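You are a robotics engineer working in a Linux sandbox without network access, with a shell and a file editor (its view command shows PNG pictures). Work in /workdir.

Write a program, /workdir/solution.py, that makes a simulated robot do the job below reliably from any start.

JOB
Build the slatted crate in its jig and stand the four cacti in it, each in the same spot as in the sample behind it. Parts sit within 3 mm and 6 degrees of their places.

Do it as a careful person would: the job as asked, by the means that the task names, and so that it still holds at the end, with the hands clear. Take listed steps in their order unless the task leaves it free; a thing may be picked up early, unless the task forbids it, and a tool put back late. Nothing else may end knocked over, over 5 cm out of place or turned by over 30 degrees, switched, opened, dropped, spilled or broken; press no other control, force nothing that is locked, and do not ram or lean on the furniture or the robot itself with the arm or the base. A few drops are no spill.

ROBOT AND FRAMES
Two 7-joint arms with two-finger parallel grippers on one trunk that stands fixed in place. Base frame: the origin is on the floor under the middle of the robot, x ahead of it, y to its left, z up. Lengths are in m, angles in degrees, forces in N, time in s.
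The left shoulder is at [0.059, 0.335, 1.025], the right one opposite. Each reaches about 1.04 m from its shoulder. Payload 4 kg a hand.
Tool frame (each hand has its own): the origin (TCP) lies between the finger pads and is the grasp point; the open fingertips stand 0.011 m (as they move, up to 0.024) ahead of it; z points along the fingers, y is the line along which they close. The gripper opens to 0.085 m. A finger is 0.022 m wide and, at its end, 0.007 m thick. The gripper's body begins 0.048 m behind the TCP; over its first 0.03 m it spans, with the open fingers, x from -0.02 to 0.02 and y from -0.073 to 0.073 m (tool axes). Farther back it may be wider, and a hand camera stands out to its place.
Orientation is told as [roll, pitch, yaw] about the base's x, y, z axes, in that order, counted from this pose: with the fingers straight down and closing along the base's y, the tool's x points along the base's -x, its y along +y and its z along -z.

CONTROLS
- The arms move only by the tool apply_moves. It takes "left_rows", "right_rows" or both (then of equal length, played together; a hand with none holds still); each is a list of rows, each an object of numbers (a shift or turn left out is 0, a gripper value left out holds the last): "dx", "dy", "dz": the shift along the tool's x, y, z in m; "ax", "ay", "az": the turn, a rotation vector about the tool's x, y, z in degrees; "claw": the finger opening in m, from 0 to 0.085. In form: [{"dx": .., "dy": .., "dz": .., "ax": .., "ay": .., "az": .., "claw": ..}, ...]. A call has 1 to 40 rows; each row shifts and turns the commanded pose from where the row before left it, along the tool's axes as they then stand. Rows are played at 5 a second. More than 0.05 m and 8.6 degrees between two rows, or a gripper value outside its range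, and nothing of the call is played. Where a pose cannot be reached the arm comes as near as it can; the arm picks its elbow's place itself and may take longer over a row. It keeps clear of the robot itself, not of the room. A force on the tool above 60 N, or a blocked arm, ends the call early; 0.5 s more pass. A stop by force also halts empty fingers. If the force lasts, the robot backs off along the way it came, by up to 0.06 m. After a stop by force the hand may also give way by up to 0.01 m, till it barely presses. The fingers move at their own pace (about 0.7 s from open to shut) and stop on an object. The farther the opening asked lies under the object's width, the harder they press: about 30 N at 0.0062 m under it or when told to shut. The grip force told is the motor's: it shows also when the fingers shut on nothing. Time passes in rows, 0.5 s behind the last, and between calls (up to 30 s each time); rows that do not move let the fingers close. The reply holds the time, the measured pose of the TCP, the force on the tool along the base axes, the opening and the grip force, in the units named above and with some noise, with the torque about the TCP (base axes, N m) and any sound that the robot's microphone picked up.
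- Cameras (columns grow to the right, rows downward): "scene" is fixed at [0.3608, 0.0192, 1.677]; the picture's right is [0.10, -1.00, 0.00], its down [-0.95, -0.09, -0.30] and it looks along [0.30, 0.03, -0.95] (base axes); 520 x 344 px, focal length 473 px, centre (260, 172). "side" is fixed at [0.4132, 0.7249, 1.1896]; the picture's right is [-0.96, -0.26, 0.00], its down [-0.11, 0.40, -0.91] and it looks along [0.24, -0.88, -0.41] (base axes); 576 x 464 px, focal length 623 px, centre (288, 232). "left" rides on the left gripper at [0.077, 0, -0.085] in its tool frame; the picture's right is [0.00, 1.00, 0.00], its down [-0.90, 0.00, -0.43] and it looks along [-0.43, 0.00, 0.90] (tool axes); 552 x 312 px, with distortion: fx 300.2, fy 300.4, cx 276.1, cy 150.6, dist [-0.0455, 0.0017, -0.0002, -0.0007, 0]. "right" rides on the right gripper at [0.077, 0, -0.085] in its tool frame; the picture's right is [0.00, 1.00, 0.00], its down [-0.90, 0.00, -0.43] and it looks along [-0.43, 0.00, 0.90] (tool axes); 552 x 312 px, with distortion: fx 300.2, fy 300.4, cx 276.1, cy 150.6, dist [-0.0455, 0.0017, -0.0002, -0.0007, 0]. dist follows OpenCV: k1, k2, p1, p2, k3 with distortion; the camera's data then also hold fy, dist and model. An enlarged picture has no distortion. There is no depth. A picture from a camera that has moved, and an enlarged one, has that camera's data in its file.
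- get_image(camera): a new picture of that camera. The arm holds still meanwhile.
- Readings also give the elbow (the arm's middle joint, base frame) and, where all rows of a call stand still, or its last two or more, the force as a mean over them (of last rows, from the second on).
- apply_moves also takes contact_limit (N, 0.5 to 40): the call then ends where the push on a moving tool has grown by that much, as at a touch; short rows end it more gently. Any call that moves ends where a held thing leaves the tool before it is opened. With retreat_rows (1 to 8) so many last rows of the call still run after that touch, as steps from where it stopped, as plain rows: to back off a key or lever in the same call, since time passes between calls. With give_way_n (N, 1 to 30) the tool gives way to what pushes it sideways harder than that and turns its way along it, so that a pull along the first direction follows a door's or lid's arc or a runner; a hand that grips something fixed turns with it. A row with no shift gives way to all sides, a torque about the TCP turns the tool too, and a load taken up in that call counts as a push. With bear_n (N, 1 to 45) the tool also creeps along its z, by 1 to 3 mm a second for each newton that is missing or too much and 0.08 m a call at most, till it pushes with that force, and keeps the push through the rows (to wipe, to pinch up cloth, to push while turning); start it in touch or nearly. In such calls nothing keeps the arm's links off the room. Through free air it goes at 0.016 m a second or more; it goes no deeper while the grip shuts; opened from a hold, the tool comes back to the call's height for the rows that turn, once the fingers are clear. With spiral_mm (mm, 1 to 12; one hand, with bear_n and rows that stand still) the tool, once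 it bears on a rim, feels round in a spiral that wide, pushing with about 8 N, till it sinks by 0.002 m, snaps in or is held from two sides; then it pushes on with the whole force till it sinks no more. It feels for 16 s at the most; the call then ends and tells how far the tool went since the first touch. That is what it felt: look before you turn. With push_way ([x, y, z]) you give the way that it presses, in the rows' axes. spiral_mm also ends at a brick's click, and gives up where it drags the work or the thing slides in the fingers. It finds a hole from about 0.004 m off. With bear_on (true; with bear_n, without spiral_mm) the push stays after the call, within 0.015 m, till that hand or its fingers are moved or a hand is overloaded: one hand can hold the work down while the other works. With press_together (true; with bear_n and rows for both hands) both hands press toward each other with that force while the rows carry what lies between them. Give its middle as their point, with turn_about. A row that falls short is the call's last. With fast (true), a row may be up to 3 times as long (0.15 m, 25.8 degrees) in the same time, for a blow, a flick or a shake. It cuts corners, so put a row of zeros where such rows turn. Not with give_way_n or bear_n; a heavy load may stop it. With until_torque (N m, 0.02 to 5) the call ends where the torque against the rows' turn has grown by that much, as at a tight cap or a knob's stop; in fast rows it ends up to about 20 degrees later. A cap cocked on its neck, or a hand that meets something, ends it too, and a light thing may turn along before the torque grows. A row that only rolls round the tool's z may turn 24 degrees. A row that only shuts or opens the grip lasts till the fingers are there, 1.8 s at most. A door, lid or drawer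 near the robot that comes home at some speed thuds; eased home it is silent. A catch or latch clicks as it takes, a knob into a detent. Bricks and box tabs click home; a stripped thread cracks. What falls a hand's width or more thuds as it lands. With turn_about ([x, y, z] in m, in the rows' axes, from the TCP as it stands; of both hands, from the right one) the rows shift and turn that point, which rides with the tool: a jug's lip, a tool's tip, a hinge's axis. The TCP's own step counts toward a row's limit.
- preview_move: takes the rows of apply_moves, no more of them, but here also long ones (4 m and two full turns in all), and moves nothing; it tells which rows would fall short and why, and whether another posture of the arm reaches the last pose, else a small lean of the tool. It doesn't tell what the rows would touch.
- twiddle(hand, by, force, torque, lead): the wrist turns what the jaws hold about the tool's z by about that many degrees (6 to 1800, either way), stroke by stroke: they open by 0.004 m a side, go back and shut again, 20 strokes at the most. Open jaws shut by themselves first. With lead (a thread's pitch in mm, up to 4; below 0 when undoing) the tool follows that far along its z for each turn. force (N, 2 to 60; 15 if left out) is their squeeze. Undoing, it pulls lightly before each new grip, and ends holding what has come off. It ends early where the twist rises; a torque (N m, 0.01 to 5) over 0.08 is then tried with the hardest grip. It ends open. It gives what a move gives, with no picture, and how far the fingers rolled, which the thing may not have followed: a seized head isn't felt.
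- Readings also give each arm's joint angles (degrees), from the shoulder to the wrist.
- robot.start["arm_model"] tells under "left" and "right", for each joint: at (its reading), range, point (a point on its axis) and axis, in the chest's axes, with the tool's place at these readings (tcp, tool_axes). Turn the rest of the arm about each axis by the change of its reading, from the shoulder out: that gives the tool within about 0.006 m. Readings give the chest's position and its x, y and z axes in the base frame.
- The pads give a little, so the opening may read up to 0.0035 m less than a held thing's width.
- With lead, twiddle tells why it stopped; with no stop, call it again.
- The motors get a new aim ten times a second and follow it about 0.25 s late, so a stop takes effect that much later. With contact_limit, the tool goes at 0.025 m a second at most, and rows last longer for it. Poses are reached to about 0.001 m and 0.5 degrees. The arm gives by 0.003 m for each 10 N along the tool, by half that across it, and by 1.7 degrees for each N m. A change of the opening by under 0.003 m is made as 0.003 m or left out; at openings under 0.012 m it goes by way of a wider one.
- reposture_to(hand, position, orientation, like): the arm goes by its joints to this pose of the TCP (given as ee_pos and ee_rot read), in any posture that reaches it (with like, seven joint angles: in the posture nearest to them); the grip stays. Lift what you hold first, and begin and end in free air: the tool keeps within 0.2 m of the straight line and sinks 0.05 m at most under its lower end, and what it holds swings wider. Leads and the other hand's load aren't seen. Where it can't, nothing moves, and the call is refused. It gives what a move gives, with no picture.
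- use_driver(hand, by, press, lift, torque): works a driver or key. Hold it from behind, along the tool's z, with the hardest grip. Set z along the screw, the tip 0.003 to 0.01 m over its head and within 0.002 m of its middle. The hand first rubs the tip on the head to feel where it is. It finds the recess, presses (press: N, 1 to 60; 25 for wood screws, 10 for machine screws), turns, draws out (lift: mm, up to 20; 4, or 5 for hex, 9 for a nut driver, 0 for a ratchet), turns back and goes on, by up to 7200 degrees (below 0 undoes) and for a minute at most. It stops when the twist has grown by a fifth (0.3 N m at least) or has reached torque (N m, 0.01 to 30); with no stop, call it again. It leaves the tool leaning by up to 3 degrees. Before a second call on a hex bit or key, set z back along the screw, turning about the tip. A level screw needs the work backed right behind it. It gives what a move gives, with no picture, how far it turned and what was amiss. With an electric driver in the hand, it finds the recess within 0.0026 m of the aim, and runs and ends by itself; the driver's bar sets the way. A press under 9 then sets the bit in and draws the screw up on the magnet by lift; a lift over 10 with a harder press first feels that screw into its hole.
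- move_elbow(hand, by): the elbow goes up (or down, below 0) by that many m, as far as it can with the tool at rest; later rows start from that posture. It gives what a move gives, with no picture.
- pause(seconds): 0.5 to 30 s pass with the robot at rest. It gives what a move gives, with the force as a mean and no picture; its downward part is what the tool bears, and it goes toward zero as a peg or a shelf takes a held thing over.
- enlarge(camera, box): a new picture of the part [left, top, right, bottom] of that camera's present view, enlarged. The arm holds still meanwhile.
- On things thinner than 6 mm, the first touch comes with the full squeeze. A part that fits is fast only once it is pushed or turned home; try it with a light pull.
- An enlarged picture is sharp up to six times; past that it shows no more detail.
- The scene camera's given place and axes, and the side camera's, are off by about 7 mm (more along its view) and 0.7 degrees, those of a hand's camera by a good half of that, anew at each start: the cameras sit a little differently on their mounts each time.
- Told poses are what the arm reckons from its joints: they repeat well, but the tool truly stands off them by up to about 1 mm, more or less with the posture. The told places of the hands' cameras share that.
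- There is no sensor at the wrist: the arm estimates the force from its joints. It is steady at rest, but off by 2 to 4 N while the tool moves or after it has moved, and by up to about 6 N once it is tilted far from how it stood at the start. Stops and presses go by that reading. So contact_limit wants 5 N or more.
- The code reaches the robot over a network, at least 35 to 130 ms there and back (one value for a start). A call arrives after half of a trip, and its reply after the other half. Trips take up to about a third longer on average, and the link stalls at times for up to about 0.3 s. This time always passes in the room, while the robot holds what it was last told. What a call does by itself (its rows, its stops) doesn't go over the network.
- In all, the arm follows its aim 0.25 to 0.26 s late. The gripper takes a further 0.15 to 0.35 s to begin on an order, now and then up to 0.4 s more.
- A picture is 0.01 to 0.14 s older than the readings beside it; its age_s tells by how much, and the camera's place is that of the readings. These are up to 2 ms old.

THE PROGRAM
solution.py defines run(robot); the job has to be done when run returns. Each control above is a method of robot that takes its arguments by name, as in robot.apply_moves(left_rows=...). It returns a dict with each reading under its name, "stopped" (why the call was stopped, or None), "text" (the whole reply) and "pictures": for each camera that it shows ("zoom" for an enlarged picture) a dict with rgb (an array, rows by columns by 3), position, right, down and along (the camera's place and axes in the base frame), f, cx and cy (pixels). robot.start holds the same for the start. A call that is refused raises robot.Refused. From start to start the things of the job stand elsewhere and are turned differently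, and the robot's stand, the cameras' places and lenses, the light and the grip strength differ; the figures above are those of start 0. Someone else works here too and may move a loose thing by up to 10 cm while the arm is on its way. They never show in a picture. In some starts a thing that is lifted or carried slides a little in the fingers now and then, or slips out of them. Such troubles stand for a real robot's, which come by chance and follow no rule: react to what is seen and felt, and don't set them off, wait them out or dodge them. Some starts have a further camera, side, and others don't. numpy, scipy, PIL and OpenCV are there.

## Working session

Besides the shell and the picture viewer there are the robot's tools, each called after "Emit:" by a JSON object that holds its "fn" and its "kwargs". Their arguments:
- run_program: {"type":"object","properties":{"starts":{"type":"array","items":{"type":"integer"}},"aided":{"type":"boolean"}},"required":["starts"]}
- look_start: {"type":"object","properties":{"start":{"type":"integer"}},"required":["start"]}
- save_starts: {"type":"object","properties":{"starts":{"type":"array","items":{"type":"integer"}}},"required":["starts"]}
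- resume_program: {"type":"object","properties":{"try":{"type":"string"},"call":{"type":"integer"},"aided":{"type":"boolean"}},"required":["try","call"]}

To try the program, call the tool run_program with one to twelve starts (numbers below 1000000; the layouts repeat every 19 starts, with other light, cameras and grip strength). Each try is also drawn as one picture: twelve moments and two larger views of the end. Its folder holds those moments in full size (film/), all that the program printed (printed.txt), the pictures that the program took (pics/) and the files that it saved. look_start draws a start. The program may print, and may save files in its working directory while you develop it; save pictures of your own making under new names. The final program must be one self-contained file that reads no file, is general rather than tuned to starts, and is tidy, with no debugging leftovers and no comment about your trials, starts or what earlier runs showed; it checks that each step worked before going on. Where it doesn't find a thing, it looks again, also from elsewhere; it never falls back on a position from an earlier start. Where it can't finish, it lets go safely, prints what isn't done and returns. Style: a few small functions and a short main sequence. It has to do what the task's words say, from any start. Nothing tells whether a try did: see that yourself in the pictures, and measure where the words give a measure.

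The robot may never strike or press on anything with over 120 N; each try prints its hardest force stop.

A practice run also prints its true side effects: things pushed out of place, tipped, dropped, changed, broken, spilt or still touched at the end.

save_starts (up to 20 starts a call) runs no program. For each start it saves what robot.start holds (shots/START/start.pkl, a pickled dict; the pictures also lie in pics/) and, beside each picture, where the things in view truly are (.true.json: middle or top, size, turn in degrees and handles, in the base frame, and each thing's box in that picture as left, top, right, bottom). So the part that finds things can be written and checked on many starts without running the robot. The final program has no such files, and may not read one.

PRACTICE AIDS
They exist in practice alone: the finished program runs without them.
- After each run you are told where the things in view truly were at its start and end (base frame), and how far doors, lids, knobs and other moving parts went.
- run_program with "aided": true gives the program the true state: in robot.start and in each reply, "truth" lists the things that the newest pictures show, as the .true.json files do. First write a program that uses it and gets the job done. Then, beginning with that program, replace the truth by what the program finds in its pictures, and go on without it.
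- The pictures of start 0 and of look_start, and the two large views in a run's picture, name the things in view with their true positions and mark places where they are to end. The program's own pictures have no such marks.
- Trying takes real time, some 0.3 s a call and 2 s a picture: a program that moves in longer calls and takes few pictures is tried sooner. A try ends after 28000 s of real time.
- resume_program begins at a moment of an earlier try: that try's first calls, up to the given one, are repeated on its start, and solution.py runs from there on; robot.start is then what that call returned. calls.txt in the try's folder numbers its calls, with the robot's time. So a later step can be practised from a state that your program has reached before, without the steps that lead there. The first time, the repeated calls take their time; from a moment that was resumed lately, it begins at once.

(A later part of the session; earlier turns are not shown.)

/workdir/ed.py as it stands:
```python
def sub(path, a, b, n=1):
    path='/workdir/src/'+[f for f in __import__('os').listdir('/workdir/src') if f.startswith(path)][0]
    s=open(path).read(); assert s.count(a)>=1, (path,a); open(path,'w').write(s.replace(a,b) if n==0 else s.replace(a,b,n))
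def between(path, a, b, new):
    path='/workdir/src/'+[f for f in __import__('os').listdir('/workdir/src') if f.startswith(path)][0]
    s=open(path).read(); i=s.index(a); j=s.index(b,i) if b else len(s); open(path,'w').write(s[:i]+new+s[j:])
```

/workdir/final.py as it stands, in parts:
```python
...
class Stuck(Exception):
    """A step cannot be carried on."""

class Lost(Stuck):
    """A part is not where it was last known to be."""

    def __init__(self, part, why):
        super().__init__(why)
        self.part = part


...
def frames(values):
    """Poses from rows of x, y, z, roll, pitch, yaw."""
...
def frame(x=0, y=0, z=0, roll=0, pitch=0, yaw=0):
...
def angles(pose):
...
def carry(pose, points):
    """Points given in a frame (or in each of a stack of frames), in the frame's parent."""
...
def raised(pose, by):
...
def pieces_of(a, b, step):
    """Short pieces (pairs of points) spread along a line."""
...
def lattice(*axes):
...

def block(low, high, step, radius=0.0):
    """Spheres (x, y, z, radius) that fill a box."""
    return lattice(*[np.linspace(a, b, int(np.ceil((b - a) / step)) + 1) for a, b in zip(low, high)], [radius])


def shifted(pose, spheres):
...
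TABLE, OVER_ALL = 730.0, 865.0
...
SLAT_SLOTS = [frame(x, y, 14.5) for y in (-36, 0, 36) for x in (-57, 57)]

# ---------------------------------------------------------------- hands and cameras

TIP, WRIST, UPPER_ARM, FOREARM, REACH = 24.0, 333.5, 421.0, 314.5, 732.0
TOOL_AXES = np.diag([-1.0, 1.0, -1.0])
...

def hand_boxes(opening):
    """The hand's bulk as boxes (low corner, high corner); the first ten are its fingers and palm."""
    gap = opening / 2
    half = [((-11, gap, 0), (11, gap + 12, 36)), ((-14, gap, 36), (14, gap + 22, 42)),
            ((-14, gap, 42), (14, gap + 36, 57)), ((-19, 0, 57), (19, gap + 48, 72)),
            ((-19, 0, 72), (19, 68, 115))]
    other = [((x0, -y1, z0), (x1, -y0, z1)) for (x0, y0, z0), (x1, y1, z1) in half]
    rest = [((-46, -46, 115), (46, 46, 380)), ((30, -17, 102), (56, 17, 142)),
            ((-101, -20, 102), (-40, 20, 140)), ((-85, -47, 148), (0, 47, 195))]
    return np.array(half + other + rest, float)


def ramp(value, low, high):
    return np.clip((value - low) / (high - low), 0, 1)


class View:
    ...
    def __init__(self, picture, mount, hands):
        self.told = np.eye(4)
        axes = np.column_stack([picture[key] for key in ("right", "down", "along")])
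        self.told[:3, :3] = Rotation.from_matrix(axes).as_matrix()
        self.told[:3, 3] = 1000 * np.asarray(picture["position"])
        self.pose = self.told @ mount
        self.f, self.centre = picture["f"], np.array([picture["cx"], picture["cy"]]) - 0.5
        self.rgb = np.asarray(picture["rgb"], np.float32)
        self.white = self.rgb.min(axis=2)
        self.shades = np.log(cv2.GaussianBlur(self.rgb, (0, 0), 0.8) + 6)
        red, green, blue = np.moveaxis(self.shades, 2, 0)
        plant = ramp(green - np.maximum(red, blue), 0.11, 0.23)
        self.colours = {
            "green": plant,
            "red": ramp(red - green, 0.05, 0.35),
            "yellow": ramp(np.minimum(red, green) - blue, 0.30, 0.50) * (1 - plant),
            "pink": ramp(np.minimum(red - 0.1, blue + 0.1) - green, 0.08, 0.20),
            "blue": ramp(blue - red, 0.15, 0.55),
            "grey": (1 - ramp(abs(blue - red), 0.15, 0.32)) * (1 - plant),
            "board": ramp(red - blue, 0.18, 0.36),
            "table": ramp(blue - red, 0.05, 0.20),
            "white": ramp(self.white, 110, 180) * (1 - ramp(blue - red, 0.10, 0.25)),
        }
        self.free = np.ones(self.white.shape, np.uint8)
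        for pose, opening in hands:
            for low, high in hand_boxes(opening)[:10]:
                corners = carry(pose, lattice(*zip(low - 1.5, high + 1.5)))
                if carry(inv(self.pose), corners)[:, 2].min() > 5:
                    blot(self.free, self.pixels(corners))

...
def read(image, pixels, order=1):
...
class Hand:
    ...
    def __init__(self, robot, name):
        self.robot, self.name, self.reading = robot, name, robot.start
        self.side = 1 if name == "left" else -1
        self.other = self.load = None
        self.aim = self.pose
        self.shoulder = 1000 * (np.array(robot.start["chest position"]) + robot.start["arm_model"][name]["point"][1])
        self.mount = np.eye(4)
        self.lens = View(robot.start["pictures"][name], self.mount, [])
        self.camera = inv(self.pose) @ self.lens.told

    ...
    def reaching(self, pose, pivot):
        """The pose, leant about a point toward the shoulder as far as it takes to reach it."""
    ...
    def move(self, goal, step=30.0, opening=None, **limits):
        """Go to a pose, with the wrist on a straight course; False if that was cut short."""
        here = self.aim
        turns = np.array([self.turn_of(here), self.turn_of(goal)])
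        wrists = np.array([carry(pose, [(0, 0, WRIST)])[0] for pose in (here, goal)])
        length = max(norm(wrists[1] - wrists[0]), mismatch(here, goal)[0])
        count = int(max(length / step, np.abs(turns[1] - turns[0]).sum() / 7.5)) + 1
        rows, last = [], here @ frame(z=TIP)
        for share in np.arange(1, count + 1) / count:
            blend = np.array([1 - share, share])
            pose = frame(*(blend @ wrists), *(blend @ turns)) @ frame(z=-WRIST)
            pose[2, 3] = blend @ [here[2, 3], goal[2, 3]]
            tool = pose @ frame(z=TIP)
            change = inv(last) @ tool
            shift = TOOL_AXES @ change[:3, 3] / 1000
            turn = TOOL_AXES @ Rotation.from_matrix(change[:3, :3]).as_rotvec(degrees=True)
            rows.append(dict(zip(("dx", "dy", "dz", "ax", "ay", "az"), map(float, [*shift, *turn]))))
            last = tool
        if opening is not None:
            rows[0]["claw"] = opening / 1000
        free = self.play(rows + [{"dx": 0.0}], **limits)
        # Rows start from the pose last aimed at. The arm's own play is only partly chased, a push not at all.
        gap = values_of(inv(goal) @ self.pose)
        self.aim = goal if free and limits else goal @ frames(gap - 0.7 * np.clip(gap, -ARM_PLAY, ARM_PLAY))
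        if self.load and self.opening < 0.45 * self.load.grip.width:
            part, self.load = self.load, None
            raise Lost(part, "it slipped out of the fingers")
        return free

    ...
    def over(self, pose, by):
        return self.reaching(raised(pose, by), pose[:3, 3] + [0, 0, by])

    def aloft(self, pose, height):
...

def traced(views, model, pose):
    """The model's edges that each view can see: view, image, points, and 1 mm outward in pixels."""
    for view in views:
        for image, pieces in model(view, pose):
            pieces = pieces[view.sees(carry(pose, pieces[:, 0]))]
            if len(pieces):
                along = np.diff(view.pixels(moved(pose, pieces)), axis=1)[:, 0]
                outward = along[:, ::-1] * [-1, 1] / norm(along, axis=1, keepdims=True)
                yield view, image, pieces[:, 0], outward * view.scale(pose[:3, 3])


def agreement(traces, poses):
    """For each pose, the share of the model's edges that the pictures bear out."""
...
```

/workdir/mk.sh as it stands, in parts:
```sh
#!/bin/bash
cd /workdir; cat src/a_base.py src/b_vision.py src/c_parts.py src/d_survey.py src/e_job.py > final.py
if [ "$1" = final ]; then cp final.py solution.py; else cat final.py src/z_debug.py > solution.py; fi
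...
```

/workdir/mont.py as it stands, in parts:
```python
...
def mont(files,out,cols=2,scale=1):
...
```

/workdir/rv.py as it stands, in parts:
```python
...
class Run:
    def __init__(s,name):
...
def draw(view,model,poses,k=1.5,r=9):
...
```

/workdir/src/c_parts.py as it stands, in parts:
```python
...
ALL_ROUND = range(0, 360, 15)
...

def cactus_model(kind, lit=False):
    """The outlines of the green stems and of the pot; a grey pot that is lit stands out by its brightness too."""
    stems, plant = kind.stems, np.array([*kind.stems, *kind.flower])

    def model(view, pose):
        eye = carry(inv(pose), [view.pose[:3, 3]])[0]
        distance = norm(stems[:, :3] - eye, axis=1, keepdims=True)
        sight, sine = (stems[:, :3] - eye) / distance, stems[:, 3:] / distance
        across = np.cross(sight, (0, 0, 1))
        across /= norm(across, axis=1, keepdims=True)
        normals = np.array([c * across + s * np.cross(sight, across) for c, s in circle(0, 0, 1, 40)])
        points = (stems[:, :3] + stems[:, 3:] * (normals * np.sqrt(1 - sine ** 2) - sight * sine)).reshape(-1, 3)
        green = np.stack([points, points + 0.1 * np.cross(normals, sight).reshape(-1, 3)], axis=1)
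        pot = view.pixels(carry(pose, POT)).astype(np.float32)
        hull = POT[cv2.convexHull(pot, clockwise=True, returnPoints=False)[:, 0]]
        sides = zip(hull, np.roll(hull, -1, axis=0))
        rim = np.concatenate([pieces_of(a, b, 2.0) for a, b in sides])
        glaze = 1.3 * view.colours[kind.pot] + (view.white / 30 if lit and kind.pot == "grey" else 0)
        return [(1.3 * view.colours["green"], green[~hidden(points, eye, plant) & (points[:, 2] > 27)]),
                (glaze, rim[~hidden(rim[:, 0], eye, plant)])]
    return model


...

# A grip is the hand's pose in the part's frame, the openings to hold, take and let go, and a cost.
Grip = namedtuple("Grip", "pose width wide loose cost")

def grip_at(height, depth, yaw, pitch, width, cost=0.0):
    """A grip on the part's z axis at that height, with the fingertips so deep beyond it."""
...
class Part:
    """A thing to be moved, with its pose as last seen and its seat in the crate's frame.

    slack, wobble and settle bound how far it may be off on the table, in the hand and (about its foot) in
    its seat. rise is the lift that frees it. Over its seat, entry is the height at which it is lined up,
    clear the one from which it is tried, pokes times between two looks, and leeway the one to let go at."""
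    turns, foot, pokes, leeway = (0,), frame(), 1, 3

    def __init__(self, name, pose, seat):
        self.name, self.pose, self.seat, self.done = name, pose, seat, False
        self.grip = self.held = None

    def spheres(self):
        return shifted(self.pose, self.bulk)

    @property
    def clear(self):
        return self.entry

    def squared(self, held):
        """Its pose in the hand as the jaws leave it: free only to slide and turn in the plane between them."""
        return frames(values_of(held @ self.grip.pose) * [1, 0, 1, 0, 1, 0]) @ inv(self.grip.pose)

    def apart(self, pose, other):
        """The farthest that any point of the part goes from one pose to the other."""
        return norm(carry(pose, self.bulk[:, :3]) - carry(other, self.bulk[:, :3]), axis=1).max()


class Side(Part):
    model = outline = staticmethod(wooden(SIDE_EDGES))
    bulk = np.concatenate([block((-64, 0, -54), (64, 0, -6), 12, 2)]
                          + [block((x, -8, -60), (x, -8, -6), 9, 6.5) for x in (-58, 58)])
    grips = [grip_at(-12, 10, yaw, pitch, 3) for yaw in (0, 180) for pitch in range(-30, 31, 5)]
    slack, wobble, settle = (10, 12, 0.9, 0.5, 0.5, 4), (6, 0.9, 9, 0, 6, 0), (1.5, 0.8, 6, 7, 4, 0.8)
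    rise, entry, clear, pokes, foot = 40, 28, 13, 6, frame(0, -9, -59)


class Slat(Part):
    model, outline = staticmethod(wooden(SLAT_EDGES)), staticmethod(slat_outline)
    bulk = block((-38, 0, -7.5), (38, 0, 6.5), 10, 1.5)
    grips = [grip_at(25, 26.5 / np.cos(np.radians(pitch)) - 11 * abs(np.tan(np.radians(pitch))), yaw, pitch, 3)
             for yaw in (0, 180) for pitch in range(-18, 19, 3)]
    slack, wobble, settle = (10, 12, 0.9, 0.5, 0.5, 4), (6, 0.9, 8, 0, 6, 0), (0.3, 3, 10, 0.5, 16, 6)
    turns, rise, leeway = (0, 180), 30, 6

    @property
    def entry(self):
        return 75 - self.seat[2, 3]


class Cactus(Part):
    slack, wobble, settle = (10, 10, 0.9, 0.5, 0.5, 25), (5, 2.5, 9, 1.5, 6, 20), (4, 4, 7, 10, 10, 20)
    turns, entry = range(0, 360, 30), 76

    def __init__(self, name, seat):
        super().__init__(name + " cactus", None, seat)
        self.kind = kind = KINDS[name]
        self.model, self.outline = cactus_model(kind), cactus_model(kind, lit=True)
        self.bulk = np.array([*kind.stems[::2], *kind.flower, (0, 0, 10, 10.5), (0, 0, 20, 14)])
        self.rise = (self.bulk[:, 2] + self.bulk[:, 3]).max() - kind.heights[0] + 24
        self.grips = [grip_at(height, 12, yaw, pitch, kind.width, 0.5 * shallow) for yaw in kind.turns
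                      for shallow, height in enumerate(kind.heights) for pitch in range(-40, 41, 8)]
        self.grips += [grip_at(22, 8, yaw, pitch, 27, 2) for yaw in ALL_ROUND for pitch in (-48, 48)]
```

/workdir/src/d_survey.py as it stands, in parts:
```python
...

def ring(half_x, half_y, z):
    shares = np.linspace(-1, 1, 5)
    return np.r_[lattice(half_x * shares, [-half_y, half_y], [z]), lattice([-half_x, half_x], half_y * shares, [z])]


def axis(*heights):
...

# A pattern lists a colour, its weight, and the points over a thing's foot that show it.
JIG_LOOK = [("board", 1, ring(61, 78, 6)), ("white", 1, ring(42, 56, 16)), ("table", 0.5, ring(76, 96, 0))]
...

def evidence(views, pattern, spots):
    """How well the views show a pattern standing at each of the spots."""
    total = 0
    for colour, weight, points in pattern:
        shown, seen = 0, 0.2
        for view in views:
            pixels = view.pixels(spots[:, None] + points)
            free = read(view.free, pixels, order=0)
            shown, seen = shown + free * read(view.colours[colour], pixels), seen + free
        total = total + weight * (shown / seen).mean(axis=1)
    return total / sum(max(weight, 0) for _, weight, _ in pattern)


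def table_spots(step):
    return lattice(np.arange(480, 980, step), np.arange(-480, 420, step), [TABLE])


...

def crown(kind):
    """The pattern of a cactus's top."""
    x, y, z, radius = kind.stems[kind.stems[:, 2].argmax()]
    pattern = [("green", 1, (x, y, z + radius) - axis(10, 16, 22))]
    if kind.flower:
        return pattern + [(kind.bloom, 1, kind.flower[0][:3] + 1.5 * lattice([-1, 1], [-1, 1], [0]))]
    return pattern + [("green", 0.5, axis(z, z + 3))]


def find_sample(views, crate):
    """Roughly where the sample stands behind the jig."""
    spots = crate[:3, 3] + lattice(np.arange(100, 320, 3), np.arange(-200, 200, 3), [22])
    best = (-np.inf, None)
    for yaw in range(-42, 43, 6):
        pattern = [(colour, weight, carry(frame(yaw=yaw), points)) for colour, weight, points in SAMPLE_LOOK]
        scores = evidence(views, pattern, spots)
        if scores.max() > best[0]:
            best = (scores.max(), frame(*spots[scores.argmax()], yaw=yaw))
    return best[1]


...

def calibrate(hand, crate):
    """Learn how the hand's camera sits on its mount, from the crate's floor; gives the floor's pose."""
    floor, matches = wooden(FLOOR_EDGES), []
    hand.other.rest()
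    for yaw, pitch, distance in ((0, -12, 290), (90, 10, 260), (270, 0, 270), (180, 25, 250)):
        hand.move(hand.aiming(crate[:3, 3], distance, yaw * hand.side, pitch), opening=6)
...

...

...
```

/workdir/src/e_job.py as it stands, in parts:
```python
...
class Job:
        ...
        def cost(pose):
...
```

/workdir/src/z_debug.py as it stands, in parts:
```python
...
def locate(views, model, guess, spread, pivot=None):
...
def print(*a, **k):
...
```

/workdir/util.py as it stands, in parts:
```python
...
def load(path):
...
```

View /workdir/v/a.png

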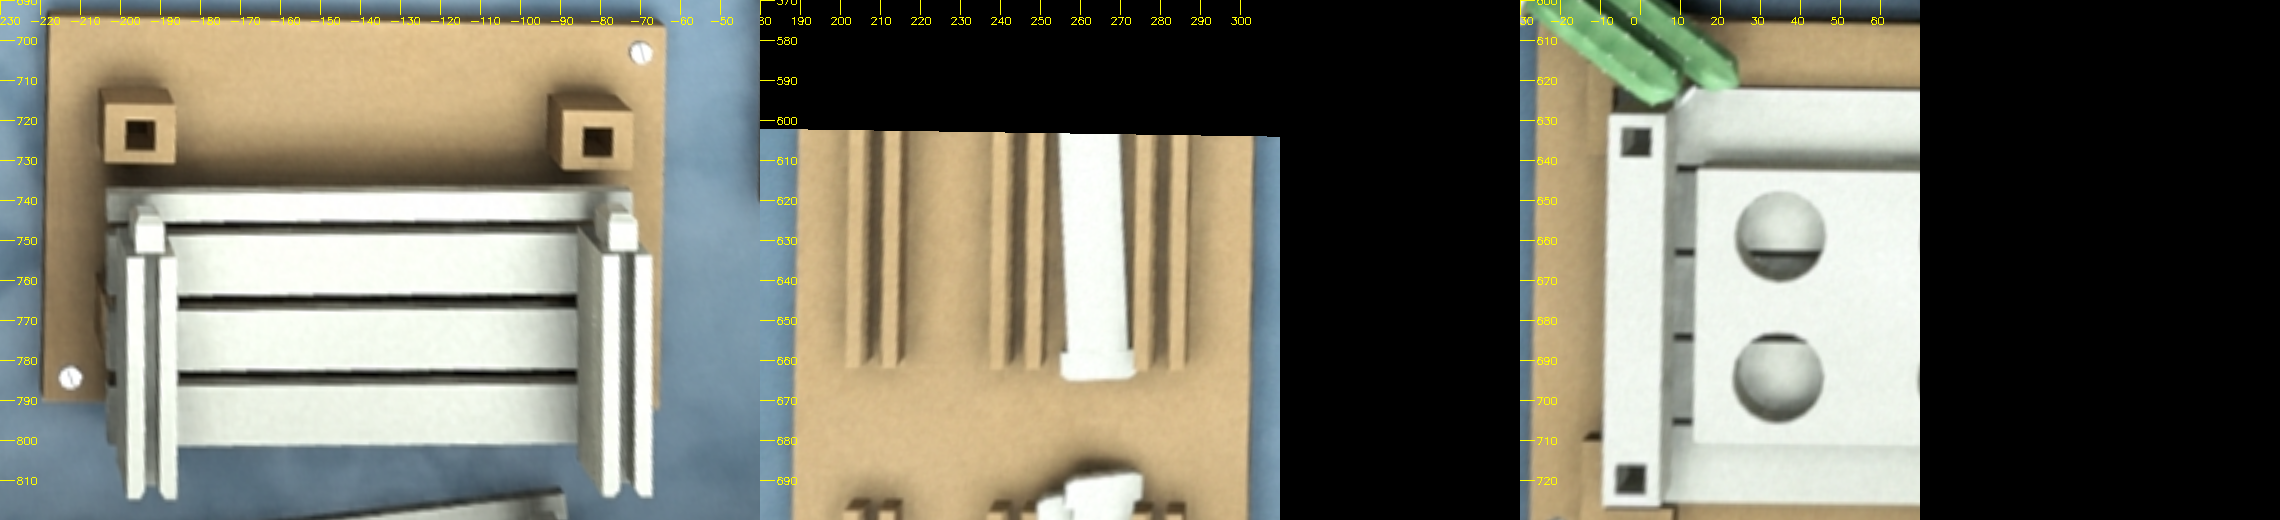

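```bash
cd /workdir && cp -r src src_020 && python3 - <<'E'
from ed import *
# ---- base
sub('a','''class Lost(Stuck):
    """A part is not where it was last known to be."""
''','''class Lost(Stuck):
    """A part is not seen where it was last known to be."""
''')
sub('a','''def hand_boxes(opening):''','''def tuck(opening):
    """How far the fingertips draw back as they open."""
    return 57 - np.sqrt(57 ** 2 - (opening / 2 - 6) ** 2)


def hand_boxes(opening):''')
sub('a','half = [((-11, gap, 0), (11, gap + 12, 36))','half = [((-11, gap, tuck(opening)), (11, gap + 12, 36))')
sub('a','''def ramp(value''','''def hand_bulk(opening, step):
    return np.concatenate([block(low, high, step) for low, high in hand_boxes(opening)])


def ramp(value''')
sub('a','''        self.free = np.ones(self.white.shape, np.uint8)
''','''        self.colours["pale"] = self.colours["grey"] * ramp(self.white, 45, 85)
        self.free = np.ones(self.white.shape, np.uint8)
''')
sub('a','''            part, self.load = self.load, None
            raise Lost(part, "it slipped out of the fingers")''','''            self.load = None
            raise Stuck("it slipped out of the fingers")''')
sub('a','''        return self.reaching(raised(pose, by), pose[:3, 3] + [0, 0, by])
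''','''        """The pose drawn back upward along the fingers' faces."""
        up = (0, 0, 1) - pose[2, 1] * pose[:3, 1]
        pose = frame(*by * up / norm(up)) @ pose
        return self.reaching(pose, pose[:3, 3])

    def hanging(self, pose):
        """The pose with the fingers straight down under the same wrist, and at the same height."""
        tip = np.array([*carry(pose, [(0, 0, WRIST)])[0, :2], pose[2, 3]])
        return self.reaching(frame(*tip, yaw=angles(pose)[2]), tip)
''')
sub('a','''

# ---------------------------------------------------------------- hands and cameras''','''
# The parts as boxes (low corner, high corner).
SIDE_BOXES = ([((-66, -1.5, low), (66, 1.5, high)) for low, high in ((-20, -4), (-39, -23), (-58, -42), (-68, -60.5))]
              + [((x - 6, -14.5, -59), (x + 6, -1.5, 0)) for x in (-58, 58)]
              + [((x - 3, -12, -67), (x + 3, -6, -59)) for x in (-58, 58)])
SLAT_BOXES = [((-39.9, -1.5, -8), (39.9, 1.5, 8))] + [((x - 3, -1.5, -9.5), (x + 3, 1.5, 9.5)) for x in (-36, 36)]

# The tops of the jig with the floor in it, and of the racks.
JIG_BULK = np.r_[block((-68, -85, -12), (68, 85, -12), 10), block((-52, -68, 0), (52, 68, 0), 10)]
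SIDE_RACK_BULK = np.concatenate([block((-49, -78, 5), (49, 78, 5), 10)] + [
    block((x - 8, y - 9, 14), (x + 8, y + 9, 14), 9) for x in (-26.5, 21.5) for y in (-58, 58)])
SLAT_RACK_BULK = np.concatenate([block((-109, -57, 5), (109, 57, 5), 10)] + [
    shifted(slot, block((-35, -6.5, -2), (35, 6.5, -2), 14)) for slot in SLAT_SLOTS])


# ---------------------------------------------------------------- hands and cameras''')
# ---- vision
sub('b','''def traced(''','''def silhouette(boxes):
    """The outline of a wooden thing made of boxes, in any pose."""
    boxes = np.array(boxes, float)
    lines = [line for low, high in boxes for line in itertools.permutations(lattice(*zip(low, high)), 2)]
    pieces = np.concatenate([pieces_of(a, b, 2.5) for a, b in lines if (a != b).sum() == 1])

    def model(view, pose):
        eye = carry(inv(pose), [view.pose[:3, 3]])[0]
        outward = np.cross(pieces[:, 0] - eye, pieces[:, 1] - pieces[:, 0])
        sight = pieces[:, 0] + 0.3 * outward / norm(outward, axis=1, keepdims=True) - eye
        spans = (boxes[:, :, None] - eye) / sight
        covered = (spans.min(axis=1).max(axis=2) < spans.max(axis=1).min(axis=2)).any(axis=0)
        return [(1.3 * view.colours["pale"], pieces[~covered])]
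    return model


def traced(''')
# ---- parts
sub('c','''    def __init__(self, name, pose, seat):
        self.name, self.pose, self.seat, self.done = name, pose, seat, False
        self.grip = self.held = None
''','''    def __init__(self, name, pose, seat):
        self.name, self.pose, self.seat, self.done = name, pose, seat, False
        self.grip = self.held = self.home = None
        self.slot = pose
''')
sub('c','''    @property
    def clear(self):''','''    @property
    def tilt(self):
        return np.degrees(np.arccos(np.clip(self.pose[2, 2], -1, 1)))

    @property
    def clear(self):''')
sub('c','''    def squared(self''','''    def lowest(self, pose):
        return (shifted(pose, self.bulk) @ [0, 0, 1, -1]).min()

    def holds(self):
        """Grips from above by which it can be picked up as it lies, and then handed over."""
        for point, along, width in self.spans:
            sag = self.flat * width / 2 * abs(self.pose[2, 2 - along])
            heading = np.degrees(np.arctan2(self.pose[1, along], self.pose[0, along]))
            for yaw, roll, pitch in lattice([heading, heading + 180], [0, -9, 9, -18, 18], [0, -12, 12, -24, 24]):
                pose = frame(*carry(self.pose, [point])[0] - (0, 0, sag), roll, pitch, yaw) @ frame(z=-6 - tuck(width))
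                wide = min(width + 11, 85)
                yield Grip(inv(self.pose) @ pose, width, wide, wide, abs(roll) / 4 + abs(pitch) / 8, 9)

    def squared(self''')
sub('c','''# A grip is the hand's pose in the part's frame, the openings to hold, take and let go, and a cost.
Grip = namedtuple("Grip", "pose width wide loose cost")''','''# A grip is the hand's pose in the part's frame, the openings to hold, take and let go, a cost,
# and how far short of that pose the fingertips may land on what the part lies on.
Grip = namedtuple("Grip", "pose width wide loose cost short", defaults=[0])''')
sub('c','''    clear the one from which it is tried, pokes times between two looks, and leeway the one to let go at."""
    turns, foot, pokes, leeway = (0,), frame(), 1, 3
''','''    clear the one from which it is tried, pokes times between two looks, and leeway the one to let go at.
    Once fallen, it is known by its look and shape, and can be taken by its spans: each a point, the axis
    that is to run between the fingers, and a width."""
    turns, foot, pokes, leeway, flat = (0,), frame(), 1, 3, True
''')
sub('c','''    bulk = np.concatenate([block((-64, 0, -54), (64, 0, -6), 12, 2)]''','''    shape = staticmethod(silhouette(SIDE_BOXES))
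    look = [("pale", 1, lattice([0, -30, 30, -62, 62], [0], [-31, -8, -52])),
            ("pale", 1, lattice([-58, 58], [-12], [-3, -30, -56])),
            ("pale", -2, np.r_[lattice([-74, 74], [-6], [-5, -30, -60]), lattice([-36, 0, 36], [0], [1, -73])])]
    spans = [((x, 0, -36), 0, 64) for x in (-34, 34)] + [((x, -8, -36), 2, 12) for x in (-58, 58)]
    bulk = np.concatenate([block((-64, 0, -66), (64, 0, -6), 12, 2)]''')
sub('c','''    bulk = block((-38, 0, -7.5), (38, 0, 6.5), 10, 1.5)
''','''    shape = staticmethod(silhouette(SLAT_BOXES))
    look = [("pale", 1, lattice([0, -18, 18, -36, 36], [0], [0, -6, 6])),
            ("pale", -1, np.r_[lattice([-45, 45], [0], [-5, 0, 5]), lattice([-26, -9, 9, 26], [0], [-12, 12])])]
    spans = [((-31, 0, 0), 0, 19), ((31, 0, 0), 0, 19), ((0, 0, 0), 2, 80)]
    bulk = block((-38, 0, -7.5), (38, 0, 6.5), 10, 1.5)
''')
sub('c','    turns, entry = range(0, 360, 30), 76\n','    turns, entry, flat = range(0, 360, 30), 76, False\n')
sub('c','''        self.bulk = np.array([*kind.stems''','''        self.shape, self.spans = self.model, [((0, 0, 17), 2, 27), ((0, 0, 38), 2, kind.width)]
        self.bulk = np.array([*kind.stems''')
sub('c','''        self.rise = (self.bulk[:, 2] + self.bulk[:, 3]).max() - kind.heights[0] + 24
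''','''        top = (self.bulk[:, 2] + self.bulk[:, 3]).max()
        self.rise = top - kind.heights[0] + 24
        self.look = [("green", 2, np.r_[axis(42), kind.stems[kind.stems[:, 2] > 32][::2, :3]]),
                     ("green", -1, axis(6, 14, top + 6)), (kind.pot, 1, np.r_[axis(4, 12), ring(6, 6, 18)[::2]]),
                     *crown(kind)]
''')
sub('c','''        self.grips += [grip_at(22, 8, yaw, pitch, 27, 2) for yaw in ALL_ROUND for pitch in (-48, 48)]''','''        self.grips += [grip_at(22, 8, yaw, pitch, 27, 2) for yaw in ALL_ROUND for pitch in (-48, 48)]''')
import re
d=open('src/d_survey.py').read()
ring=d[d.index('def ring('):d.index('# A pattern lists')]
crown=d[d.index('def crown('):d.index('def find_sample(')]
d=d.replace(ring,'').replace(crown,''); open('src/d_survey.py','w').write(d)
sub('a','def block(',ring+'def block(')
sub('c','def cactus_model(',crown+'def cactus_model(')
between('d','def evidence(','def table_spots(','''def evidence(views, pattern, places):
    """How well the views show a pattern at each of some places, which are spots or poses."""
    total = 0
    for colour, weight, points in pattern:
        shown, seen = 0, 0.2
        for view in views:
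            pixels = view.pixels(places[:, None] + points if places.ndim == 2 else carry(places, points))
            free = read(view.free, pixels, order=0)
            shown, seen = shown + free * read(view.colours[colour], pixels), seen + free
        total = total + weight * (shown / seen).mean(axis=1)
    return total / sum(max(weight, 0) for _, weight, _ in pattern)


''')
sub('d','def calibrate(','''def likely_poses(views, part, spots, count):
    """The poses, lying or leaning with its middle near one of the spots, that look most like a part."""
    colour, _, points = part.look[0]
    middle, chance = frame(*points[0]), np.random.default_rng(0)
    spots = spots[evidence(views, [(colour, 1, axis(0))], spots) > 0.75]
    if not len(spots):
        return []
    rolls = chance.choice([-90, 90, 90, -90, -65, 65, -35, 35] if part.flat else [75, 90], 30000)
    poses = frames(np.c_[chance.choice(spots, len(rolls)), rolls, 0 * rolls, chance.uniform(0, 360, len(rolls))])
    poses = poses @ frames(lattice(*[[0]] * 5, chance.choice(part.turns, len(rolls))))
    poses = poses[np.argsort(-evidence(views, part.look, poses @ inv(middle)))[:count]]
    for size in np.geomspace(5, 0.8, 16):
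        tried = poses[:, None] @ frames(np.r_[[[0] * 6], chance.normal(0, size, (59, 6))] * [1, 1, 1, 2, 2, 2])
        scores = evidence(views, part.look, tried.reshape(-1, 4, 4) @ inv(middle)).reshape(len(poses), -1)
        poses = tried[np.arange(len(poses)), scores.argmax(axis=1)]
    return poses[np.argsort(-scores.max(axis=1))] @ inv(middle)


def fit_fallen(views, part, spot):
    """The best pose of a part that lies or leans near a spot, and its agreement."""
    best, tried = (None, 0.0), []
    for pose in likely_poses(views, part, spot + lattice(*[np.arange(-24, 25, 3)] * 2, np.arange(-9, 10, 3)), 40):
        if len(tried) < 8 and all(part.apart(pose, other) > 8 for other in tried):
            tried.append(pose)
            pivot = pose @ frame(*part.look[0][2][0])
            fit = locate(views, part.shape, pose, (3, 3, 3, 7, 4, 4 if part.flat else 25), pivot)
            best = max(best, fit, key=lambda fit: fit[1])
    return best


def calibrate(''')
E
cat > t35.py <<'E'
import sys
from rv import *
r=Run(sys.argv[1]); X=pickle.load(open(r.d+'/rec.pkl','rb'))['extra']; ims=[]
for i in map(int,sys.argv[2:]):
    x=X[i]; st=pickle.loads(x['state']); name=x['name']
    part=Cactus(name.split()[0],frame()) if 'cactus' in name else (Side if name=='side' else Slat)(name,None,frame())
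    vs=[r.view(v) for v in x['views']]; zs=[r.view(v) for v in x['zoom']]
    spots=lattice(np.arange(480,980,4),np.arange(-480,420,4),TABLE+np.arange(2,45,5))
    for box in (st['sample'],st['crate']): spots=spots[(np.abs(carry(inv(box),spots)[:,:2])>[50,64]).any(axis=1)]
    t=time.time(); P=likely_poses(vs,part,spots,60); t1=time.time()-t
    mids=carry(P,part.look[0][2][:1])[:,0]; sc=evidence(vs,part.look,P); found=[]
    for m,s in zip(mids,sc):
        if all(norm(m-f)>25 for f,_ in found): found.append((m,s))
    key=name.split()[0] if 'cactus' in name else name
    print(i,name,'%.1fs'%t1,'true',[(np.round(1000*np.array(c['centre'])).astype(int).tolist(),c['tilt']) for c in x['truth'] if key in c['name'] and c['tilt']>1])
    for m,s in found[:3]:
        t=time.time(); p,sc=fit_fallen(zs,part,m)
        if p is None: print('    ',np.round(m),round(s,2),None); continue
        b=shifted(p,part.bulk); c=((b[:,:3]-b[:,3:]).min(0)+(b[:,:3]+b[:,3:]).max(0))/2
        print('    ',np.round(m),round(s,2),'->',np.round(c,1),np.round(angles(p)),round(sc,2),'low %.1f'%part.lowest(p),'%.1fs'%(time.time()-t))
        if m is found[0][0]: ims.append(draw(zs[i%2],part.shape,[p],1,5))
mont(ims,'v/a.png',3,1)
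E
python3 t35.py 023:3 0 1 3 4 5 6 8 9 11
```

```text
0 saguaro cactus 0.9s true [([578, 6, 743], 92)]
     [572.   3. 748.] 0.91 -> [574.7   2.1 746.8] [ -93.   -5. -117.] 0.59 low 732.8 5.2s
1 cluster cactus 0.8s true [([605, -9, 746], 84)]
     [608.  -7. 750.] 0.91 -> [604.  -10.5 740.2] [ 159.   89. -148.] 0.52 low 726.2 5.2s
3 barrel cactus 0.5s true [([584, 67, 743], 93)]
     [584.  78. 758.] 0.73 -> [585.8  67.9 747.3] [-55. -30. -28.] 0.43 low 727.2 2.1s
4 side 0.6s true [([747, -135, 771], 37), ([777, -135, 770], 6)]
     [ 746. -134.  779.] 0.67 -> [ 746.2 -139.   768.9] [-39.  -1. -92.] 0.39 low 737.5 3.8s
     [ 739. -137.  754.] 0.65 -> [ 750.6 -143.4  762.4] [-42.   0. -90.] 0.37 low 732.6 3.9s
     [955.  78. 733.] 0.62 None
5 side 0.6s true [([770, -135, 752], 90), ([863, -139, 738], 90)]
     [ 769. -137.  753.] 0.85 -> [ 768.4 -136.9  750.8] [-88.  -0. -90.] 0.4 low 741.4 3.8s
     [ 860. -141.  739.] 0.8 -> [ 862.9 -143.5  738.5] [-89.  -2. -85.] 0.47 low 727.8 3.4s
     [ 839. -137.  756.] 0.73 -> [ 849.  -144.   743.2] [93. -2. 98.] 0.44 low 731.0 3.5s
6 end slat 0.5s true [([689, -73, 735], 95)]
     [687. -75. 738.] 0.79 -> [689.4 -76.8 732.6] [-97.  -4.  45.] 0.79 low 727.3 0.9s
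     [750. 202. 749.] 0.73 -> [777.3 207.5 739.8] [-88.  11.  89.] 0.22 low 730.9 0.6s
     [752. 279. 745.] 0.65 None
8 end slat 0.5s true [([629, 263, 736], 90), ([689, -73, 735], 95)]
     [686. -71. 742.] 0.84 None
     [ 973. -139.  760.] 0.82 None
     [628. 260. 742.] 0.78 -> [626.1 260.6 741. ] [  84.   -0. -178.] 0.77 low 738.4 0.8s
9 end slat 0.5s true [([629, 263, 736], 90), ([689, -73, 735], 95), ([737, 260, 740], 112)]
     [734. 259. 745.] 0.84 -> [738.1 258.1 743.7] [113.  -0. 179.] 0.84 low 739.2 0.7s
     [685. -70. 742.] 0.82 None
     [668. -59. 776.] 0.81 None
11 end slat 0.5s true [([663, 35, 746], 90), ([629, 263, 736], 90), ([689, -73, 735], 95), ([732, 266, 740], 68), ([737, 260, 739], 112)]
     [629. 262. 740.] 0.88 -> [631.7 261.9 739.9] [ 101.    0. -178.] 0.88 low 736.9 0.9s
     [684. -71. 742.] 0.81 None
     [730. 258. 750.] 0.71 -> [731.1 257.8 748.8] [ 56.  -0. 179.] 0.57 low 743.2 0.8s
(1656, 945) [(552, 315), (552, 315), (552, 315), (552, 315), (552, 315), (552, 315)]
```

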